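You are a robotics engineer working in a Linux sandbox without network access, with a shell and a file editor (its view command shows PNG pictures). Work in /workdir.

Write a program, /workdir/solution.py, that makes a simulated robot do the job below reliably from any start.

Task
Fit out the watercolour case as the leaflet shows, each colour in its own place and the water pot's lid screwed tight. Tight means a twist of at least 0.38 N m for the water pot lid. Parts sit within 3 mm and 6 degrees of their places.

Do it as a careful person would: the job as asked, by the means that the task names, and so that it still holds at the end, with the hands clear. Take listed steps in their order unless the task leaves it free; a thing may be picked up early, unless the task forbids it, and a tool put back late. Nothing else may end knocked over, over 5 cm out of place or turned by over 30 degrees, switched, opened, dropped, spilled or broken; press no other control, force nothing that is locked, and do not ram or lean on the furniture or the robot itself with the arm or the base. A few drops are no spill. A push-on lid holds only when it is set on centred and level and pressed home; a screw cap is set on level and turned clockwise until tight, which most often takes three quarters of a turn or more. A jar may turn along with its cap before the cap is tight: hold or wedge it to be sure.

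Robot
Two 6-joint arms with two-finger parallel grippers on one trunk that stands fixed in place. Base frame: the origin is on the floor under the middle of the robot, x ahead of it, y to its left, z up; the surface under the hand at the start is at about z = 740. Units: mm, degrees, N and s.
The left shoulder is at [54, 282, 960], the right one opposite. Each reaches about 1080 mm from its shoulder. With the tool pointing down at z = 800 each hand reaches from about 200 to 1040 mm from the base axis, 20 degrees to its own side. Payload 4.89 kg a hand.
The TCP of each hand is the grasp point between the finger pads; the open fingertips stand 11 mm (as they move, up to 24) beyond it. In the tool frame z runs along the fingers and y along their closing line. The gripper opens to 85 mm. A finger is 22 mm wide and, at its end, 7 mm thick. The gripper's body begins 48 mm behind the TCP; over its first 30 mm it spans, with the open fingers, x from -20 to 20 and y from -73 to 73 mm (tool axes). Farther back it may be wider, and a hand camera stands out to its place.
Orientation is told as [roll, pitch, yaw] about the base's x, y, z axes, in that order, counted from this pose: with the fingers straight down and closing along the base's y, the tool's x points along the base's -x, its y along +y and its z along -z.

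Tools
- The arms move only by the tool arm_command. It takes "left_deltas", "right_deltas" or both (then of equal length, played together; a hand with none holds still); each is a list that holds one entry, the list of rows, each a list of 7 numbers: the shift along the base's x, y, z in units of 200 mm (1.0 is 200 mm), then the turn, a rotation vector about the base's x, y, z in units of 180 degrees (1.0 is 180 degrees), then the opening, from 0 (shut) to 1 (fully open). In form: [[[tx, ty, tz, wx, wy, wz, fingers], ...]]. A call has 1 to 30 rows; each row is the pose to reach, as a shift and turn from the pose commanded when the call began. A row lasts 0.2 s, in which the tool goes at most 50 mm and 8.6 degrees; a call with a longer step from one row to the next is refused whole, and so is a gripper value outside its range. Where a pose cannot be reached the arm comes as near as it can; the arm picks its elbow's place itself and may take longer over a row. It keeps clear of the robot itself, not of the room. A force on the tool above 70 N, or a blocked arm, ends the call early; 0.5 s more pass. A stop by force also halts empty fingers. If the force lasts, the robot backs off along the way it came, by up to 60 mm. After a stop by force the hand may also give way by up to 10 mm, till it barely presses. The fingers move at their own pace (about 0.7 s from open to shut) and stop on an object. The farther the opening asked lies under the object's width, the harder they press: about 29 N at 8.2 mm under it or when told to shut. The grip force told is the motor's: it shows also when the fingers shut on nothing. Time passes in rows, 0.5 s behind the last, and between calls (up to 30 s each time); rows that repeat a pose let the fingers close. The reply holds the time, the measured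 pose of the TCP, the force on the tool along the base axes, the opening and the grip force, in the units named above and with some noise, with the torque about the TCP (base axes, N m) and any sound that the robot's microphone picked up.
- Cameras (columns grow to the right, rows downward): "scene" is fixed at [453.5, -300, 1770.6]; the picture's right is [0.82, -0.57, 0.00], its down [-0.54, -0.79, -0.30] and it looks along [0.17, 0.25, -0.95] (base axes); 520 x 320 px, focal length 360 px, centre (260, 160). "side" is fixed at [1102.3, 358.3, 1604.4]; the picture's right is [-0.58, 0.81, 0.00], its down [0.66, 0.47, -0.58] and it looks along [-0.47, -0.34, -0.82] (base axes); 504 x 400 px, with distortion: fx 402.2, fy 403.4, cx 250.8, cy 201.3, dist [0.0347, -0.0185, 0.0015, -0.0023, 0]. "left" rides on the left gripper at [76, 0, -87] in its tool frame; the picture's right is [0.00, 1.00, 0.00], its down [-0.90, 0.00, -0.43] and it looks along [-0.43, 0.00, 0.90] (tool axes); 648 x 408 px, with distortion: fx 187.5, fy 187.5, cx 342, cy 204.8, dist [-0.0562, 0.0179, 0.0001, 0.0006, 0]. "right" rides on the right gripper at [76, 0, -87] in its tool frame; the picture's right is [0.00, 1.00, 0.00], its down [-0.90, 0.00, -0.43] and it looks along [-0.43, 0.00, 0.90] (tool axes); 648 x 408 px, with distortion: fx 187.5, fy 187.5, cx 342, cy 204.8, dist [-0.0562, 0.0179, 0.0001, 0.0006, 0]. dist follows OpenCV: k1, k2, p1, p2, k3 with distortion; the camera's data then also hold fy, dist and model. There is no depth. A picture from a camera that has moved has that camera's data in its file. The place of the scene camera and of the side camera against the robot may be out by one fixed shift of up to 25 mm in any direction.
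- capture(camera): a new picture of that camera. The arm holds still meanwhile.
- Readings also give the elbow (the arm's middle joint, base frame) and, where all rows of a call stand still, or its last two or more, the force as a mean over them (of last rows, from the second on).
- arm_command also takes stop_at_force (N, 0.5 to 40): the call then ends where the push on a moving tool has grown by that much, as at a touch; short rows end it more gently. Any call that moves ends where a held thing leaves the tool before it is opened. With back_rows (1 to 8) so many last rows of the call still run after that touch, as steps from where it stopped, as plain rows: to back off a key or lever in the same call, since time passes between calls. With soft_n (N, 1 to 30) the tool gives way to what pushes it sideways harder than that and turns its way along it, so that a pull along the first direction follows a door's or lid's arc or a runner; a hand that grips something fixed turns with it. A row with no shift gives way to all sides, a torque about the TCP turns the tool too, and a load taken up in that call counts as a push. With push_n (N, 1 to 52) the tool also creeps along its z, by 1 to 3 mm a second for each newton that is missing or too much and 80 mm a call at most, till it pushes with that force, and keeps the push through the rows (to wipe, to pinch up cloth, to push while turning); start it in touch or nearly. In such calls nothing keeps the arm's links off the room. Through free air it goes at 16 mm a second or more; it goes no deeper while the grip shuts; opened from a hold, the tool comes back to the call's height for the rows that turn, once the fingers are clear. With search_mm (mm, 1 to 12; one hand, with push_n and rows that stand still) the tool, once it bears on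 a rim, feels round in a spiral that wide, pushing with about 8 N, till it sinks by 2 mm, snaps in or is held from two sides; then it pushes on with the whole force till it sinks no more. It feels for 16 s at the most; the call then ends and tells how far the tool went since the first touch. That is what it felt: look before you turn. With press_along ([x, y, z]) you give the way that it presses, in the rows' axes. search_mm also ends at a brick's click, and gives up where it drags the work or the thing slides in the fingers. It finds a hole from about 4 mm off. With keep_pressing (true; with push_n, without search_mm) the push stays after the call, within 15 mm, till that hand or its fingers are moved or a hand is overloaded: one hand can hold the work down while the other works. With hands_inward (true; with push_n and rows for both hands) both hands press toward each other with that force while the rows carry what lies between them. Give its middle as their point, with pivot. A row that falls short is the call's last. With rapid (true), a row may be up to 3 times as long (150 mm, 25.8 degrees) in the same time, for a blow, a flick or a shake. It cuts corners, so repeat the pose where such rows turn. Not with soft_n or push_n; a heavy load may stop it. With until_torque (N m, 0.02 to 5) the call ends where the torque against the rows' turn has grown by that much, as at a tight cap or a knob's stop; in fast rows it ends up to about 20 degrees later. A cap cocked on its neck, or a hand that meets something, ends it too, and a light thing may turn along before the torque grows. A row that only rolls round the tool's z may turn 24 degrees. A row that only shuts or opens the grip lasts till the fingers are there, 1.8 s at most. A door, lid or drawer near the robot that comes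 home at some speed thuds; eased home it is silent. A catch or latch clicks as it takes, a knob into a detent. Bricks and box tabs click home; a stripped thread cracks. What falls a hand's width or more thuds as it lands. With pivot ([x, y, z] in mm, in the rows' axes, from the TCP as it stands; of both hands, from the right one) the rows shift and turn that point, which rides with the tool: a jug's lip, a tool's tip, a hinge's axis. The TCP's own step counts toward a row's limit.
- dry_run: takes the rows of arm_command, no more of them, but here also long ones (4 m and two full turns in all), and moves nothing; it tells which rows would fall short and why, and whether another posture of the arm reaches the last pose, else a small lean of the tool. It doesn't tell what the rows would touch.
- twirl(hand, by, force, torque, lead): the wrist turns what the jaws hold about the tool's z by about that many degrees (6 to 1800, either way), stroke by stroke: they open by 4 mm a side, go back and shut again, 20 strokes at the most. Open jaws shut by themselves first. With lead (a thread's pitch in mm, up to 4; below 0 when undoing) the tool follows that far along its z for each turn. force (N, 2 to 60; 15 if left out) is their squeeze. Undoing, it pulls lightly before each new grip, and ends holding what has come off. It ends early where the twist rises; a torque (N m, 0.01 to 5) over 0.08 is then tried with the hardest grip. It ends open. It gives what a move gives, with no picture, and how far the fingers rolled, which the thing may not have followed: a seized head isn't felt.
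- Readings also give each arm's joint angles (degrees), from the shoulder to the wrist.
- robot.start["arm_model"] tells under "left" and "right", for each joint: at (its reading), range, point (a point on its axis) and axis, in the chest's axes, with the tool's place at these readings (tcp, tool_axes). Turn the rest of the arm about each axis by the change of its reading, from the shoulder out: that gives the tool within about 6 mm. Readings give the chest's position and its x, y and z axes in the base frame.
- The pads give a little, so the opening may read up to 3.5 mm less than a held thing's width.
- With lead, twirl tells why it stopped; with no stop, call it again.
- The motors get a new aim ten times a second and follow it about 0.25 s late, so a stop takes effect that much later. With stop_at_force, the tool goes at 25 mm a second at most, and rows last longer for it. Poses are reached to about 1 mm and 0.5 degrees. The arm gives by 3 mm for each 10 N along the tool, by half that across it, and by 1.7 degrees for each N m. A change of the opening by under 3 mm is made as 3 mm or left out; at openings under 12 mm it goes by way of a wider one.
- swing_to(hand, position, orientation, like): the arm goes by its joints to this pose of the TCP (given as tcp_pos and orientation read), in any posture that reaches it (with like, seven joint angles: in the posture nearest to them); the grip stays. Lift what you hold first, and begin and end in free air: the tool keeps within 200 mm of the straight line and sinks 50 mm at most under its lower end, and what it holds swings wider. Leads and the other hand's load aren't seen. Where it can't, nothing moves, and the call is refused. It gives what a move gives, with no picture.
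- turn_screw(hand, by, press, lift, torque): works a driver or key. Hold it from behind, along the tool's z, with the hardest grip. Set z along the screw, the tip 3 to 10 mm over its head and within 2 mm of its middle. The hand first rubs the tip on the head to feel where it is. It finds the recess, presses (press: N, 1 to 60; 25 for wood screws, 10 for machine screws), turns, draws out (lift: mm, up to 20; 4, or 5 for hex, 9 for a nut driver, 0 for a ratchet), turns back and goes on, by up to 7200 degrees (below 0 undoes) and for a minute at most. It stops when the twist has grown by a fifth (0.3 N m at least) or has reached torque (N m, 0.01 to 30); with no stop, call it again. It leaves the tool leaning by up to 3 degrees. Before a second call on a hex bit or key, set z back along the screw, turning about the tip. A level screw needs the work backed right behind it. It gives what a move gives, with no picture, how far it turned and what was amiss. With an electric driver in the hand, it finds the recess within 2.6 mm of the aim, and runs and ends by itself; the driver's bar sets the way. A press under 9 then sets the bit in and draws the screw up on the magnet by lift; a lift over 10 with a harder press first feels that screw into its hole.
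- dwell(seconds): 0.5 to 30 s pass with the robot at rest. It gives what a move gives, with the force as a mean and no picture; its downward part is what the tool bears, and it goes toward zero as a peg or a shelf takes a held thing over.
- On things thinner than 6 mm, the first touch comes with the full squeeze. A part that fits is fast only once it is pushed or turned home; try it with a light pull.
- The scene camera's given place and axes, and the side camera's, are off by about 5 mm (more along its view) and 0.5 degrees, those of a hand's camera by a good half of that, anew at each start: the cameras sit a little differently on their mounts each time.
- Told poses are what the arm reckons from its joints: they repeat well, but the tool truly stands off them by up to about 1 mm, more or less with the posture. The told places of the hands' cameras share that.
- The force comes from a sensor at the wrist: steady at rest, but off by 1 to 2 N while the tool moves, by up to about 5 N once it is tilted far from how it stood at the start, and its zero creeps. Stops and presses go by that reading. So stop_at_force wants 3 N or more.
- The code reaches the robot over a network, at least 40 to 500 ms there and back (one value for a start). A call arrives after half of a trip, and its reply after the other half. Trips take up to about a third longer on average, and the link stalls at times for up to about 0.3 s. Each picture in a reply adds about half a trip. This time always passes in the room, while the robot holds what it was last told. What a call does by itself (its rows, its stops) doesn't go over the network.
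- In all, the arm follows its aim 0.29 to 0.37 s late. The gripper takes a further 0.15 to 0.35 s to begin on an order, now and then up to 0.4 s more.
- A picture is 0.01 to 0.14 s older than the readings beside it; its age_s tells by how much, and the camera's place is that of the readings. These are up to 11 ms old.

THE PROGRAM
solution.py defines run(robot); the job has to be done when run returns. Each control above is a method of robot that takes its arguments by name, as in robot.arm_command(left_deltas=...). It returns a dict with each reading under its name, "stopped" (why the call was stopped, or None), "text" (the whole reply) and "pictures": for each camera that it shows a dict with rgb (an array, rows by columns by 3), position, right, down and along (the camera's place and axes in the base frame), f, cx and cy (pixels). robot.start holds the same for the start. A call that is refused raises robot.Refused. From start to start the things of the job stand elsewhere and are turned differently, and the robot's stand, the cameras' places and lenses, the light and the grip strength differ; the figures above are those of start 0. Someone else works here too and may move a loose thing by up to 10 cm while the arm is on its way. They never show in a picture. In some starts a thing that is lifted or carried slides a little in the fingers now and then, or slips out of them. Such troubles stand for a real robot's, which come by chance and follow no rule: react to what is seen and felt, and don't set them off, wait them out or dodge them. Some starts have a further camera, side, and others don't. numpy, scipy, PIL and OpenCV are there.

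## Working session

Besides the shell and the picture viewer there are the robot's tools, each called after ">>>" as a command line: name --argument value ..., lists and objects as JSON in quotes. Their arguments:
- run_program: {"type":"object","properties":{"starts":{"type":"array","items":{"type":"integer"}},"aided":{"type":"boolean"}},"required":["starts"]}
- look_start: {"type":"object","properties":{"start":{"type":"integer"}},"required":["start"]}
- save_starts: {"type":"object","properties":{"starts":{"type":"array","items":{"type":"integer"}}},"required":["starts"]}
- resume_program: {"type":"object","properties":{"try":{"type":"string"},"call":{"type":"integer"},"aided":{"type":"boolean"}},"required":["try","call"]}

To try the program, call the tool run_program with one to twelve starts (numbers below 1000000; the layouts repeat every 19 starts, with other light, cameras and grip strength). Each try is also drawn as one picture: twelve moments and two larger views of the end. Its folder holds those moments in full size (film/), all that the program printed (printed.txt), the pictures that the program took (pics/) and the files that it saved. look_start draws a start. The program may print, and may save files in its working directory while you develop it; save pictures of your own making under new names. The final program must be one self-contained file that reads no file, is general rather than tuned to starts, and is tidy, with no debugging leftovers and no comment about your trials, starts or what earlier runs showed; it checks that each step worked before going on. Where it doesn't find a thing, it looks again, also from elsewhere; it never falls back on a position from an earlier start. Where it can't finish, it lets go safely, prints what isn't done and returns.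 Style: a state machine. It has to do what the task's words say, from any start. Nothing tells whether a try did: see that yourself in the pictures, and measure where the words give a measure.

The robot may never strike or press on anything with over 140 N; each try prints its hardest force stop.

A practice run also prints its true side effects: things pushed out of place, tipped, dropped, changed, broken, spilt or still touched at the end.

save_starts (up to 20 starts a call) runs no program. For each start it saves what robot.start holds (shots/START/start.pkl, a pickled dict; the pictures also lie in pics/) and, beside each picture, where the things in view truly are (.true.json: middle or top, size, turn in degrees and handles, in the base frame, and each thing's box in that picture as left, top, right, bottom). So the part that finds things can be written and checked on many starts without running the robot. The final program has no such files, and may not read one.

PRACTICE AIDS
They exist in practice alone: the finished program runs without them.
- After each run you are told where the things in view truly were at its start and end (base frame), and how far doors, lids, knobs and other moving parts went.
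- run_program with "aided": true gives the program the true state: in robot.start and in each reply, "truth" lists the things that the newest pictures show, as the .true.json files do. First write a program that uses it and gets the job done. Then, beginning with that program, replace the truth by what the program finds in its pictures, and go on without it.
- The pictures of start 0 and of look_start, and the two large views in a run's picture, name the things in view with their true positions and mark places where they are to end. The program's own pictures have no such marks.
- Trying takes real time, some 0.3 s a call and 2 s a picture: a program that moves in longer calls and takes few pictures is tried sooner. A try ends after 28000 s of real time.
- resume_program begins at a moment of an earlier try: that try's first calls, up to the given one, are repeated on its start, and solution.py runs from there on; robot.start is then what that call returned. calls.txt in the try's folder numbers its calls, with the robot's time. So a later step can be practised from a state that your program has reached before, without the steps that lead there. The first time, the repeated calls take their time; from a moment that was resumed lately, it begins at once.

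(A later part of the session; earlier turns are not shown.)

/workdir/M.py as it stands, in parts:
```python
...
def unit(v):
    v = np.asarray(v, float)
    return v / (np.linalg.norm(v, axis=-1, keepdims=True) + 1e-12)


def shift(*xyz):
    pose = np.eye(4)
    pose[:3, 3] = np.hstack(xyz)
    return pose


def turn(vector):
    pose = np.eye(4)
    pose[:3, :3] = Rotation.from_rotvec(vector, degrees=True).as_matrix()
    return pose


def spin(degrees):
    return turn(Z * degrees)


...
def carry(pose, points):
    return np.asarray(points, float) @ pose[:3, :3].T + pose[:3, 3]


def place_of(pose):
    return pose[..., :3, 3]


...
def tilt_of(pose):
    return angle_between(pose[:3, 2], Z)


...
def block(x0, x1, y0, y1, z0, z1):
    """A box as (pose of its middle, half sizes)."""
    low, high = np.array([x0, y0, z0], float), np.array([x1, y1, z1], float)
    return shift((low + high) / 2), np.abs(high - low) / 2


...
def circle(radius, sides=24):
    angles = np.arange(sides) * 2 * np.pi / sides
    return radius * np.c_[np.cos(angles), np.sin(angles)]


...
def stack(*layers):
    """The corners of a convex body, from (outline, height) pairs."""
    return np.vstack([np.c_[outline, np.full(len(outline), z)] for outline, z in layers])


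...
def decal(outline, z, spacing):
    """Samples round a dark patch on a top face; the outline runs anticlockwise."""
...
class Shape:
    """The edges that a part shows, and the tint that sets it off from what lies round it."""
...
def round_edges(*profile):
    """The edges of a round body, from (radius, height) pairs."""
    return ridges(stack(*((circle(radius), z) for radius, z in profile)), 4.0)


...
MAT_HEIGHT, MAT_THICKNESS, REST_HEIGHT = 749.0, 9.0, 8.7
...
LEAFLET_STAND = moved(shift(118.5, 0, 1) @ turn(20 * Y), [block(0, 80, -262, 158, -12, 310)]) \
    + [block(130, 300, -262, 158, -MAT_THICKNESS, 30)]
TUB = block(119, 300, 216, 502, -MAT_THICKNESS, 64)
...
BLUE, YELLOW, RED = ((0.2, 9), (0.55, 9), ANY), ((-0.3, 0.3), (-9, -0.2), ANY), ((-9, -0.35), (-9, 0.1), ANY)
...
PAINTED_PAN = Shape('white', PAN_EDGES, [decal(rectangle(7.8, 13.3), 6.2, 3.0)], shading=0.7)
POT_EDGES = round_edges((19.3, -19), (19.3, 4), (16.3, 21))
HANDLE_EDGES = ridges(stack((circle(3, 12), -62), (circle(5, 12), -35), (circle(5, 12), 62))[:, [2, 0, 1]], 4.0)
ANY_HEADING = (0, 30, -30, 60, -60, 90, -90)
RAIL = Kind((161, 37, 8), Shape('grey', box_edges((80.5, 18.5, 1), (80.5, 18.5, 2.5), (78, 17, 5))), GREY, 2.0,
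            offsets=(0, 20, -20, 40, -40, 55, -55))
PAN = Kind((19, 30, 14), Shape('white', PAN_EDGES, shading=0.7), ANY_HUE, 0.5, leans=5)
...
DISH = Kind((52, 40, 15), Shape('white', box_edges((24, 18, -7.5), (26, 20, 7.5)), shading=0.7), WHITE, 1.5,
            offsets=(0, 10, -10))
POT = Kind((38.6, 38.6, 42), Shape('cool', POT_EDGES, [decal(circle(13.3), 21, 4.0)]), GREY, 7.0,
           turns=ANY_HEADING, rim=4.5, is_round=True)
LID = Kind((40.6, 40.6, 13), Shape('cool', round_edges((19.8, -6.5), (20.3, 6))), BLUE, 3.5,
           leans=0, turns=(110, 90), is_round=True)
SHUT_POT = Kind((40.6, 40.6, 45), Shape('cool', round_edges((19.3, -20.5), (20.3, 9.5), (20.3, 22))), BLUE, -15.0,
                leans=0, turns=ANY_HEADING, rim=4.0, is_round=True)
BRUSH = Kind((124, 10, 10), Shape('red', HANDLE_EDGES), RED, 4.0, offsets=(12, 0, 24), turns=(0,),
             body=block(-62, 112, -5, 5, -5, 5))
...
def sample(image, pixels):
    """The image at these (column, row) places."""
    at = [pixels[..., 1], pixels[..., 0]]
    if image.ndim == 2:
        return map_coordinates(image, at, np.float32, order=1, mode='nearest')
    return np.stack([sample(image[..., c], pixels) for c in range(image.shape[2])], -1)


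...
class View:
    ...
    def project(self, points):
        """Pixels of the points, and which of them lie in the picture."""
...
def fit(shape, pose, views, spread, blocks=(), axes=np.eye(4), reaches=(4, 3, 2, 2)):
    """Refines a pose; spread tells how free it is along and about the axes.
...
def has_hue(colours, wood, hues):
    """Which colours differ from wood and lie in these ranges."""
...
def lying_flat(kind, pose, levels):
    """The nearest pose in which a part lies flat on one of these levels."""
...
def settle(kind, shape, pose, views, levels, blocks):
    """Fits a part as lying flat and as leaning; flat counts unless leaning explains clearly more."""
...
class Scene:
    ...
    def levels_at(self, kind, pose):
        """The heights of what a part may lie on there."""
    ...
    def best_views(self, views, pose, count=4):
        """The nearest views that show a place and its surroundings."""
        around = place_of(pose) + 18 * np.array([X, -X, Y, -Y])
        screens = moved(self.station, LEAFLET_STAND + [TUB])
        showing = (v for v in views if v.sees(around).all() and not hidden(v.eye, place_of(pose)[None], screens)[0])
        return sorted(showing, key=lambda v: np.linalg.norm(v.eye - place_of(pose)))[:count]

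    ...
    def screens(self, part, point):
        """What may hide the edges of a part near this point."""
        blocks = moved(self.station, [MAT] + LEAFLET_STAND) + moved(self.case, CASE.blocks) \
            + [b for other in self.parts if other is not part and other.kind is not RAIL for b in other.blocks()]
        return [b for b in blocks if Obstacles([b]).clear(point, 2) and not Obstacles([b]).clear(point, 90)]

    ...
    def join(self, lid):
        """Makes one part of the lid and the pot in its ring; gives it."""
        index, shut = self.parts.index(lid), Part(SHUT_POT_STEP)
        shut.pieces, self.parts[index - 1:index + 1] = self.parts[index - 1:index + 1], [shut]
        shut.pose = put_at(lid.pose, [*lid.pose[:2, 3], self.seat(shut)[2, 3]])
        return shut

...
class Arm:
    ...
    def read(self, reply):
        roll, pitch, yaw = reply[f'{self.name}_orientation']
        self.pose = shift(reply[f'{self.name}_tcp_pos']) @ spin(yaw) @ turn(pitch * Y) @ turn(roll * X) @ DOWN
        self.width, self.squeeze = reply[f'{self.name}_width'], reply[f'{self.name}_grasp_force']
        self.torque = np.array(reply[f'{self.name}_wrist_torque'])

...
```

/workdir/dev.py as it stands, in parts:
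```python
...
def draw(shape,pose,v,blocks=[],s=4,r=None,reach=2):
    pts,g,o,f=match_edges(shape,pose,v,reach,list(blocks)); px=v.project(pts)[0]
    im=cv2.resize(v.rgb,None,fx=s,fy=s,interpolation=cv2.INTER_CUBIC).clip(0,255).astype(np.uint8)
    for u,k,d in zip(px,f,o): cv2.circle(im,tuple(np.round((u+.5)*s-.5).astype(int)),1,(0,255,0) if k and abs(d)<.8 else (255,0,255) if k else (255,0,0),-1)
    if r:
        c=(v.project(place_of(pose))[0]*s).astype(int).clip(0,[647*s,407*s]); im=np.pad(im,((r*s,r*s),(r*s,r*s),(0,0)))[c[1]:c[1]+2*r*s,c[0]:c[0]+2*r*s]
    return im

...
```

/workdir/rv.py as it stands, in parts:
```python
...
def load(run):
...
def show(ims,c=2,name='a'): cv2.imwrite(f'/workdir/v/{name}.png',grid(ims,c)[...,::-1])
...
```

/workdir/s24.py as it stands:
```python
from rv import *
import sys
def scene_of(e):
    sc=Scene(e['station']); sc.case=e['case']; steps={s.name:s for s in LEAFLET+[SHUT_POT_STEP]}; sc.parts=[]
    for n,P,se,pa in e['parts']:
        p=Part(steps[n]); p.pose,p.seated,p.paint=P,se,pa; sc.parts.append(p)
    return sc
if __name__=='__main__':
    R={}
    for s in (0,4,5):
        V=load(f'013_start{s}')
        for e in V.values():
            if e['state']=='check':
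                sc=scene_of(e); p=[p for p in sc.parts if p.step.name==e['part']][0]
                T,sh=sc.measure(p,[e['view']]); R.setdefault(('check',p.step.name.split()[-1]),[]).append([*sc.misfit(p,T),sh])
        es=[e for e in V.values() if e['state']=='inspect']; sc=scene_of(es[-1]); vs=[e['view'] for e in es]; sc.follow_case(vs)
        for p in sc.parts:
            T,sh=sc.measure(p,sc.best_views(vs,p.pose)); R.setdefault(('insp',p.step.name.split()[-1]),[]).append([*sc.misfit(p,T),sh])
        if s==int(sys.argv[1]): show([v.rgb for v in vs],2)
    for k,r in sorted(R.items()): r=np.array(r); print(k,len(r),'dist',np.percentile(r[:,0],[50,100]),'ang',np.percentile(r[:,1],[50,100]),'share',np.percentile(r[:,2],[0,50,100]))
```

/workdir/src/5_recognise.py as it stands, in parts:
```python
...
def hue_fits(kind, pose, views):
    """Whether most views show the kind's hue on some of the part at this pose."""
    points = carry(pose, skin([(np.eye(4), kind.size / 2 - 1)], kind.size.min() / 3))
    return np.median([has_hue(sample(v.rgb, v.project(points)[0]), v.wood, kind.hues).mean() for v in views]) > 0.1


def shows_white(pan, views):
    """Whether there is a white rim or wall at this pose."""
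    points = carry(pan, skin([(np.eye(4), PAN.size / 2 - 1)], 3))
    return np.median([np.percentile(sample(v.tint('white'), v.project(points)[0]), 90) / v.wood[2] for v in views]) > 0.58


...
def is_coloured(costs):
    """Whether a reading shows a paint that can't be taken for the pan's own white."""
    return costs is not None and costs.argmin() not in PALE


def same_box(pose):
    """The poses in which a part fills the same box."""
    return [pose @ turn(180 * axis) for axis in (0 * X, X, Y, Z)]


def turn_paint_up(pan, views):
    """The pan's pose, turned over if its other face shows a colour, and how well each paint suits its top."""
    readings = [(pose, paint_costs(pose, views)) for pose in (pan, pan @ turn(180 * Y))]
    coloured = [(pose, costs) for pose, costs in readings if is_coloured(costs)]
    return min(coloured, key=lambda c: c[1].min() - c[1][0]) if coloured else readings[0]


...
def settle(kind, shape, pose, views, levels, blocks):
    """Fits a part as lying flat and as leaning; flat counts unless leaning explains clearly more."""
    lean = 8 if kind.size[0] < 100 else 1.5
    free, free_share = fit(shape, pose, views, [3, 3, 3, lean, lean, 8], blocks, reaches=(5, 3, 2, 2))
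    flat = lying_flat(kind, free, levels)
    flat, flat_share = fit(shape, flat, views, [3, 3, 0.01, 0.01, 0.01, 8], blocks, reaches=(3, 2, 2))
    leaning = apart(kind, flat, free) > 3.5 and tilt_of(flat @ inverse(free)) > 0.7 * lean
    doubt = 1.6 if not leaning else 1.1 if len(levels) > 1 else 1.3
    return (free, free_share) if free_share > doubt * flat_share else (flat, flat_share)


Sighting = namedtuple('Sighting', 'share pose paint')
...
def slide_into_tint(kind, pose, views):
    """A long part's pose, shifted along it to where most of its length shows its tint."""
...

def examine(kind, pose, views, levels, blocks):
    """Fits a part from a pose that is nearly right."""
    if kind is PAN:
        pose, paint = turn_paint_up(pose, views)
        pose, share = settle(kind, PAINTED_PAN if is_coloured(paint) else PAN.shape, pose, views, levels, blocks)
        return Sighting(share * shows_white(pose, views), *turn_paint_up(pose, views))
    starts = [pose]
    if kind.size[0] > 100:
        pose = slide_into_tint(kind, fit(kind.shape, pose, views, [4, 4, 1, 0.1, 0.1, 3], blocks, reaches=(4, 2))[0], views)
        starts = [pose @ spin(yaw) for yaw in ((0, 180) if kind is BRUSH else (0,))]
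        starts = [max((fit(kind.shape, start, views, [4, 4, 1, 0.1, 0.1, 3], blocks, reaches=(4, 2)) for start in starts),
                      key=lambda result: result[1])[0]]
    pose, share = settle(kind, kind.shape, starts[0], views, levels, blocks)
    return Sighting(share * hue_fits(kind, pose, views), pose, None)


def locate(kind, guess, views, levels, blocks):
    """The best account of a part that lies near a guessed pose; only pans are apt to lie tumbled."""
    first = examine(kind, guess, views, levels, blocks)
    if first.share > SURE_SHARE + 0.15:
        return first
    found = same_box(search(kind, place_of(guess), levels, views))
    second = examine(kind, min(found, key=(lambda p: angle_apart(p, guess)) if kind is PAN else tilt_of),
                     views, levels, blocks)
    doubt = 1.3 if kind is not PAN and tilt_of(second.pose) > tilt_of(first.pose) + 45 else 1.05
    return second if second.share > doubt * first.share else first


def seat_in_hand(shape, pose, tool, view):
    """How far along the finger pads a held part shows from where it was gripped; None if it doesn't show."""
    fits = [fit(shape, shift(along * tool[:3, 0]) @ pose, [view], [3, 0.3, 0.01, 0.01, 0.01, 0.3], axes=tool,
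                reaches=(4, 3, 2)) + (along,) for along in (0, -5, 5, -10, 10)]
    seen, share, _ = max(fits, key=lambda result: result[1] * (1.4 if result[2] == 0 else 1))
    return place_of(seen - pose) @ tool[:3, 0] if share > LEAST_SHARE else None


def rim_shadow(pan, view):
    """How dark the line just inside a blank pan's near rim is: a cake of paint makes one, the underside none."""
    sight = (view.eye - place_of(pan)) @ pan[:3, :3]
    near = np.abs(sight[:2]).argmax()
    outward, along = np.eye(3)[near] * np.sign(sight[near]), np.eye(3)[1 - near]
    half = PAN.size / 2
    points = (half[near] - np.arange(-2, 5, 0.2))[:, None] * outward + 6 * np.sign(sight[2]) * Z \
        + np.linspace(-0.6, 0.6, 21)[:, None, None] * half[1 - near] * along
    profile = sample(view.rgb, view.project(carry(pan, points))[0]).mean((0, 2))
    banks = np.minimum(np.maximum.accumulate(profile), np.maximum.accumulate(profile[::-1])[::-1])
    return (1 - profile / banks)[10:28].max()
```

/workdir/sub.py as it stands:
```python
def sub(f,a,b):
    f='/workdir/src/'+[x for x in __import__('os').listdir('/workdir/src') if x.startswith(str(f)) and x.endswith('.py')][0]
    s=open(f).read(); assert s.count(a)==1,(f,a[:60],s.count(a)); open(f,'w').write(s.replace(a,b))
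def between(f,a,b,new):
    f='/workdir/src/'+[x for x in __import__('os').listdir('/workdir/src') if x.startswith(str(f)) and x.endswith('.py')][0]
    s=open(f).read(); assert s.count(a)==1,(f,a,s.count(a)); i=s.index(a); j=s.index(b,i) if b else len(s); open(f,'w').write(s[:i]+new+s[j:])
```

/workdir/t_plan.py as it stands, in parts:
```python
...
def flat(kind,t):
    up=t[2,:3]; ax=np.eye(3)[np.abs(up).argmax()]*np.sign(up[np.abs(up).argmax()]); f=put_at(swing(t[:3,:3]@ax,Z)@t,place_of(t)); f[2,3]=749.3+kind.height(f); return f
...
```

View /workdir/v/a.png

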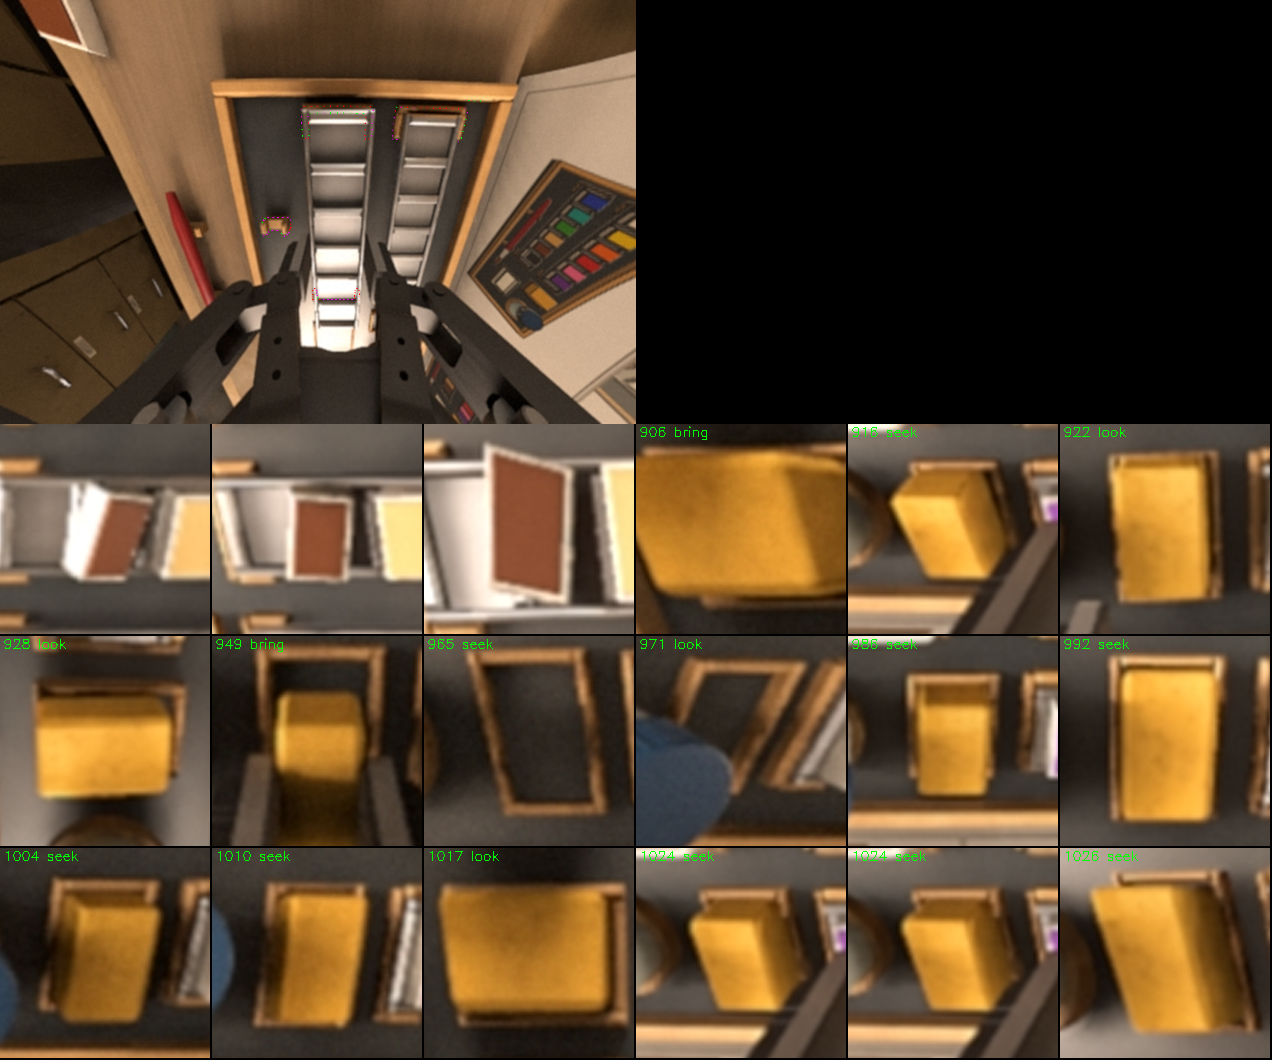

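```bash
cd /workdir && export OMP_NUM_THREADS=1 && cat > s37.py <<'E'
from s24 import *
def both(kind,P,vs,sc,p,shape=None):
    shape=shape or kind.shape; out=[]
    for Q in (P,P@turn(180*X)):
        T,s=settle(kind,shape,Q,vs,sc.levels_at(kind,P),sc.screens(p,place_of(P))); out.append('%.2f t%3.0f z%.0f'%(s,tilt_of(T),T[2,3]))
    return ' | '.join(out)
def pairs(V,name,state='look'):
    es=list(V.values())
    for a,b,c in zip(es,es[1:],es[2:]):
        if a['part']==b['part']==name and a['state']==b['state']==state and b['n']-a['n']<=3 and (c['state']!=state or c['n']-b['n']>2): yield a,b,c
if __name__=='__main__':
  for name,kind in (('water pot',POT),('lid',LID),('dish',DISH),('back rail',RAIL)):
    print(name)
    for s in (6,7,8,10,11,15,16,17,18):
        V=load(f'019_start{s}')
        for a,b,c in pairs(V,name):
            sc=scene_of(c); p=[p for p in sc.parts if p.step.name==name][0]
            if p.pose is None: sc=scene_of(b); p=[p for p in sc.parts if p.step.name==name][0]
            far=sc.best_views([e['view'] for e in V.values() if e['state']=='set_up'],p.pose)
            print(' ',s,b['n'],both(kind,p.pose,[a['view'],b['view']],sc,p),'   far',both(kind,p.pose,far,sc,p))
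E
python s37.py
```

```text
water pot
  6 371 0.77 t  0 z770 | 0.53 t172 z767    far 0.61 t  0 z770 | 0.53 t174 z768
  7 413 0.73 t  0 z770 | 0.42 t180 z770    far 0.60 t  0 z770 | 0.35 t180 z770
  8 460 0.78 t  0 z770 | 0.55 t172 z767    far 0.74 t  0 z770 | 0.40 t180 z770
  10 375 0.77 t  0 z770 | 0.35 t180 z770    far 0.68 t  0 z770 | 0.46 t180 z770
  11 366 0.89 t  0 z770 | 0.36 t180 z770    far 0.79 t  0 z770 | 0.39 t180 z770
  15 361 0.74 t  0 z770 | 0.55 t177 z765    far 0.77 t  0 z770 | 0.45 t180 z770
  16 457 0.46 t 90 z759 | 0.34 t 90 z759    far 0.73 t 96 z757 | 0.42 t 78 z756
  16 477 0.44 t  9 z767 | 0.77 t180 z761    far 0.00 t  0 z761 | 0.00 t180 z761
  16 507 0.36 t  2 z774 | 0.75 t180 z770    far 0.11 t  0 z770 | 0.08 t180 z770
  17 411 0.88 t  0 z770 | 0.37 t180 z770    far 0.72 t  0 z770 | 0.57 t172 z769
  18 785 0.73 t  0 z770 | 0.40 t180 z770    far 0.68 t  0 z770 | 0.49 t172 z770
lid
  6 392 0.00 t  0 z755 | 0.00 t180 z755    far 0.08 t  0 z755 | 0.03 t180 z755
  6 405 0.73 t  0 z755 | 0.66 t180 z755    far 0.00 t  0 z755 | 0.05 t180 z755
  7 434 0.79 t 23 z753 | 0.71 t159 z754    far 0.63 t 21 z751 | 0.61 t159 z750
  7 481 0.64 t  0 z756 | 0.60 t180 z756    far 0.00 t  0 z756 | 0.00 t180 z756
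  8 481 0.59 t  0 z746 | 0.57 t180 z746    far 0.55 t  0 z746 | 0.55 t180 z746
  10 396 0.70 t  0 z756 | 0.59 t180 z756    far 0.66 t  0 z756 | 0.62 t180 z756
  11 387 0.77 t  0 z756 | 0.66 t180 z756    far 0.66 t  0 z756 | 0.54 t180 z756
  15 382 0.70 t  0 z755 | 0.55 t180 z755    far 0.67 t  0 z755 | 0.57 t180 z755
  17 432 0.70 t  0 z756 | 0.58 t180 z756    far 0.66 t  0 z756 | 0.54 t180 z756
  18 808 0.71 t  0 z755 | 0.56 t180 z755    far 0.66 t  0 z755 | 0.57 t180 z755
dish
  6 355 0.64 t  0 z756 | 0.54 t171 z760    far 0.62 t  0 z756 | 0.42 t171 z760
  7 397 0.55 t  0 z757 | 0.50 t172 z759    far 0.57 t  0 z757 | 0.57 t172 z759
  8 444 0.72 t  0 z756 | 0.59 t172 z760    far 0.68 t  0 z756 | 0.48 t170 z761
  10 359 0.69 t  0 z757 | 0.51 t170 z763    far 0.63 t  0 z757 | 0.48 t169 z759
  11 350 0.70 t  0 z757 | 0.45 t180 z757    far 0.70 t  0 z757 | 0.55 t163 z759
  15 345 0.66 t  0 z756 | 0.52 t172 z760    far 0.64 t  0 z756 | 0.40 t180 z756
  16 407 0.70 t  0 z756 | 0.50 t167 z760    far 0.65 t  0 z756 | 0.44 t180 z756
  16 437 0.69 t  0 z756 | 0.50 t171 z760    far 0.21 t  0 z756 | 0.18 t180 z756
  17 393 0.69 t  0 z757 | 0.53 t169 z760    far 0.66 t  0 z757 | 0.49 t169 z759
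  18 769 0.69 t  0 z756 | 0.49 t167 z764    far 0.72 t  0 z756 | 0.48 t171 z759
back rail
  6 62 0.71 t  0 z753 | 0.57 t180 z753    far 0.73 t  0 z753 | 0.56 t180 z753
  7 62 0.83 t  0 z753 | 0.71 t180 z753    far 0.65 t  0 z753 | 0.48 t180 z753
  8 63 0.91 t  0 z753 | 0.91 t180 z756    far 0.77 t  0 z753 | 0.61 t180 z753
  10 62 0.81 t  0 z753 | 0.73 t180 z753    far 0.71 t  0 z753 | 0.63 t180 z753
  11 62 0.85 t  0 z753 | 0.59 t180 z753    far 0.78 t  0 z753 | 0.79 t180 z757
  15 62 0.85 t  0 z753 | 0.55 t180 z753    far 0.80 t  0 z753 | 0.55 t180 z753
  16 62 0.85 t  0 z753 | 0.57 t180 z753    far 0.75 t  0 z753 | 0.63 t180 z753
  17 62 0.86 t  0 z753 | 0.69 t180 z753    far 0.78 t  0 z753 | 0.62 t180 z753
  18 62 0.71 t  0 z753 | 0.63 t180 z753    far 0.61 t  0 z753 | 0.44 t180 z753
  18 98 0.74 t  0 z753 | 0.71 t180 z753    far 0.40 t  0 z753 | 0.35 t180 z753
```

```bash
cd /workdir && export OMP_NUM_THREADS=1 && cat > s38.py <<'E'
from s24 import *
V=load('019_start16')
vs=[V[n]['view'] for n in (451,453,455,457)]
sc=scene_of(V[455]); p=[p for p in sc.parts if p.step.name=='water pot'][0]
P=p.pose
def shp(*pieces):
    return Shape('cool',np.vstack([round_edges(*q) for q in pieces]),[decal(circle(13.3),21,4.0)])
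T,s=fit(POT.shape,P,vs,[3,3,3,8,8,8]); print(place_of(T),tilt_of(T),s)
F,s=fit(POT.shape,lying_flat(POT,T,[739.6]),vs,[3,3,.01,.01,.01,8]); print(place_of(F),tilt_of(F),s)
show([cv2.resize(draw(POT.shape,Q,v,s=4,r=40),(320,320)) for Q in (T,F) for v in vs],4)
E
python s38.py
```

```text
[ 838.21 -597.32  757.17] 94.756727787374 0.6145805880260219
[ 838.08 -597.48  758.9 ] 89.99996264357382 0.46542650767906135
```

View /workdir/v/a.png

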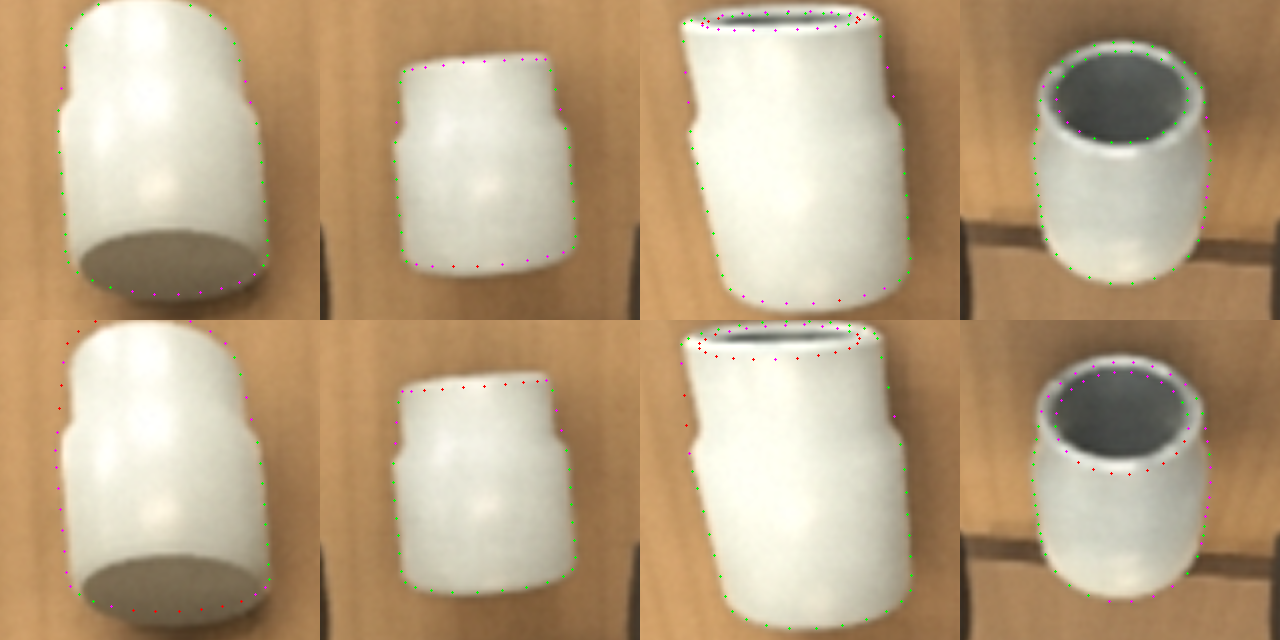

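```bash
cd /workdir && export OMP_NUM_THREADS=1 && cat > s39.py <<'E'
from s37 import *
V=load('019_start16')
def get(n):
    sc=scene_of(V[n]); return [p for p in sc.parts if p.step.name=='water pot'][0].pose
C=[('lie',get(455),[V[n]['view'] for n in (451,453,455,457)],[3,3,3,8,8,8]),
   ('down',shift(961.5,-480,760.6)@turn(180*X),[V[n]['view'] for n in (475,477)],[3,3,.01,.01,.01,8]),
   ('down',shift(729.5,-340.5,769.6)@turn(180*X),[V[n]['view'] for n in (505,507)],[3,3,.01,.01,.01,8])]
for s in (6,7,11,18):
    W=load(f'019_start{s}')
    for a,b,c in pairs(W,'water pot'):
        sc=scene_of(c); p=[p for p in sc.parts if p.step.name=='water pot'][0]
        C.append(('up',p.pose,[a['view'],b['view']],[3,3,.01,.01,.01,8]))
C=[(n,fit(POT.shape,P,vs,sp)[0],vs,sp) for n,P,vs,sp in C]
def shape(q): return Shape('cool',round_edges((q[0],q[1]),(q[2],q[3]),(q[2],q[4]),(q[5],q[6])),[decal(circle(q[7]),q[6],4.0)])
def score(q,show=False):
    S=shape(q); r=[fit(S,P,vs,sp,reaches=(3,2,2)) for n,P,vs,sp in C]
    if show: print(np.array(q),[(n,round(s,2),round(T[2,3],1),round(tilt_of(T))) for (n,*_),(T,s) in zip(C,r)])
    return np.array([s for _,s in r])@[4,1,1,1,1,1,1]
q=np.array([19,-19.5,19.3,-17,4,16.3,21,13.3]); b=score(q,True)
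for st in (1,.5,.3):
  for it in range(2):
    for i in range(len(q)):
        for d in (st,-st):
            r=q.copy(); r[i]+=d*(3 if i in(3,4) else 1); s=score(r)
            if s>b and r[0]<r[2]: q,b=r,s
  score(q,True)
E
python s39.py
```

```text
[ 19.  -19.5  19.3 -17.    4.   16.3  21.   13.3] [('lie', np.float64(0.64), np.float64(757.2), 94), ('down', np.float64(0.79), np.float64(760.6), 180), ('down', np.float64(0.75), np.float64(769.6), 180), ('up', np.float64(0.75), np.float64(769.9), 0), ('up', np.float64(0.76), np.float64(770.1), 0), ('up', np.float64(0.89), np.float64(770.1), 0), ('up', np.float64(0.73), np.float64(769.8), 0)]
[ 19.  -20.5  19.3 -17.    4.   16.3  21.   13.3] [('lie', np.float64(0.69), np.float64(757.0), 93), ('down', np.float64(0.79), np.float64(760.6), 180), ('down', np.float64(0.71), np.float64(769.6), 180), ('up', np.float64(0.76), np.float64(769.9), 0), ('up', np.float64(0.75), np.float64(770.1), 0), ('up', np.float64(0.89), np.float64(770.1), 0), ('up', np.float64(0.73), np.float64(769.8), 0)]
[ 18.  -21.5  19.3 -18.5   4.   16.3  21.   13.3] [('lie', np.float64(0.72), np.float64(757.3), 95), ('down', np.float64(0.8), np.float64(760.6), 180), ('down', np.float64(0.76), np.float64(769.6), 180), ('up', np.float64(0.75), np.float64(769.9), 0), ('up', np.float64(0.76), np.float64(770.1), 0), ('up', np.float64(0.89), np.float64(770.1), 0), ('up', np.float64(0.75), np.float64(769.8), 0)]
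[ 18.  -21.2  19.3 -18.5   4.   16.3  21.   13.3] [('lie', np.float64(0.72), np.float64(757.2), 95), ('down', np.float64(0.79), np.float64(760.6), 180), ('down', np.float64(0.77), np.float64(769.6), 180), ('up', np.float64(0.75), np.float64(769.9), 0), ('up', np.float64(0.76), np.float64(770.1), 0), ('up', np.float64(0.89), np.float64(770.1), 0), ('up', np.float64(0.75), np.float64(769.8), 0)]
```

```bash
cd /workdir && export OMP_NUM_THREADS=1 && cp -r src src_019 && python - <<'E'
from sub import *
# shapes
sub(3,'''    + [block(130, 300, -262, 158, -MAT_THICKNESS, 30)]''','''    + [block(108, 130, -262, 158, -MAT_THICKNESS, 4), block(130, 300, -262, 158, -MAT_THICKNESS, 30)]''')
sub(3,'''POT_EDGES = round_edges((19.3, -19), (19.3, 4), (16.3, 21))
''','''POT_EDGES = round_edges((18, -21), (19.3, -18.5), (19.3, 4), (16.3, 21))
SHUT_POT_EDGES = round_edges((18, -22.5), (19.3, -20), (20.3, 9.5), (20.3, 22))
''')
sub(3,'''Shape('cool', round_edges((19.3, -20.5), (20.3, 9.5), (20.3, 22))), BLUE, -15.0,
                leans=0, turns=ANY_HEADING, rim=4.0, is_round=True)''','''Shape('cool', SHUT_POT_EDGES), BLUE, -15.0,
                leans=0, turns=ANY_HEADING, give=6.0, rim=4.0, is_round=True)''')
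# recognition
sub(5,'''    doubt = 1.6 if not leaning else 1.1 if len(levels) > 1 else 1.3
''','''    can_roll = kind.is_round and abs(flat[2, 2]) < 0.5
    doubt = 1.1 if can_roll or leaning and len(levels) > 1 else 1.3 if leaning else 1.6
''')
between(5,'''def examine(''','''def locate(''','''def lid_end(pose, views):
    """How much more of the shut pot shows blue toward the top of this pose than toward its bottom."""
    body = stack(*((circle(20, 12), z) for z in (-19, -14, 14, 19)))
    ends = stack(*((circle(10, 6), z) for z in (-22, 22)))
    local, normals = np.vstack([body, ends]), np.vstack([body * [1, 1, 0], ends * Z]) @ pose[:3, :3].T
    points, votes = carry(pose, local), 0
    for view in views:
        facing = (unit(view.eye - points) * unit(normals)).sum(1) > 0.4
        blue = has_hue(sample(view.rgb, view.project(points)[0]), view.wood, BLUE)
        votes += (facing * (blue - 0.5) * np.sign(local[:, 2])).sum()
    return votes


def examine(kind, pose, views, levels, blocks):
    """Fits a part from a pose that is nearly right, and tells which way up it is."""
    if kind is PAN:
        pose, paint = turn_paint_up(pose, views)
        pose, share = settle(kind, PAINTED_PAN if is_coloured(paint) else PAN.shape, pose, views, levels, blocks)
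        return Sighting(share * shows_white(pose, views), *turn_paint_up(pose, views))
    starts = [pose]
    if kind.size[0] > 100:
        along = functools.partial(fit, kind.shape, views=views, spread=[4, 4, 1, 0.1, 0.1, 3], blocks=blocks, reaches=(4, 2))
        pose = slide_into_tint(kind, along(pose)[0], views)
        starts = [best_of(along(pose @ spin(yaw)) for yaw in ((0, 180) if kind is BRUSH else (0,)))[0]]
    elif kind is SHUT_POT:
        starts = [max(both_ways_up(pose), key=lambda start: lid_end(start, views))]
    elif kind in (POT, DISH):
        starts = both_ways_up(pose)
    fits = [settle(kind, kind.shape, start, views, levels, blocks) for start in starts]
    pose, share = max(fits, key=lambda result: result[1] * (1 + 0.1 * result[0][2, 2]))
    return Sighting(share * hue_fits(kind, pose, views), pose, None)


''')
between(5,'''def seat_in_hand(''','''def rim_shadow(''','')
sub(5,'''def same_box(pose):''','''def both_ways_up(pose):
    return [pose, pose @ turn(180 * Y)]


def same_box(pose):''') if 'def same_box' in open('src/5_recognise.py').read() else sub(4,'''def same_box(pose):''','''def both_ways_up(pose):
    return [pose, pose @ turn(180 * Y)]


def same_box(pose):''')
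E
grep -n "def same_box\|def both_ways\|def turn_paint_up\|def calibrate\|def best_of" src/*
```

```text
src/4_vision.py:178:def calibrate(case, views):
src/5_recognise.py:89:def both_ways_up(pose):
src/5_recognise.py:93:def same_box(pose):
src/5_recognise.py:98:def turn_paint_up(pan, views):
```

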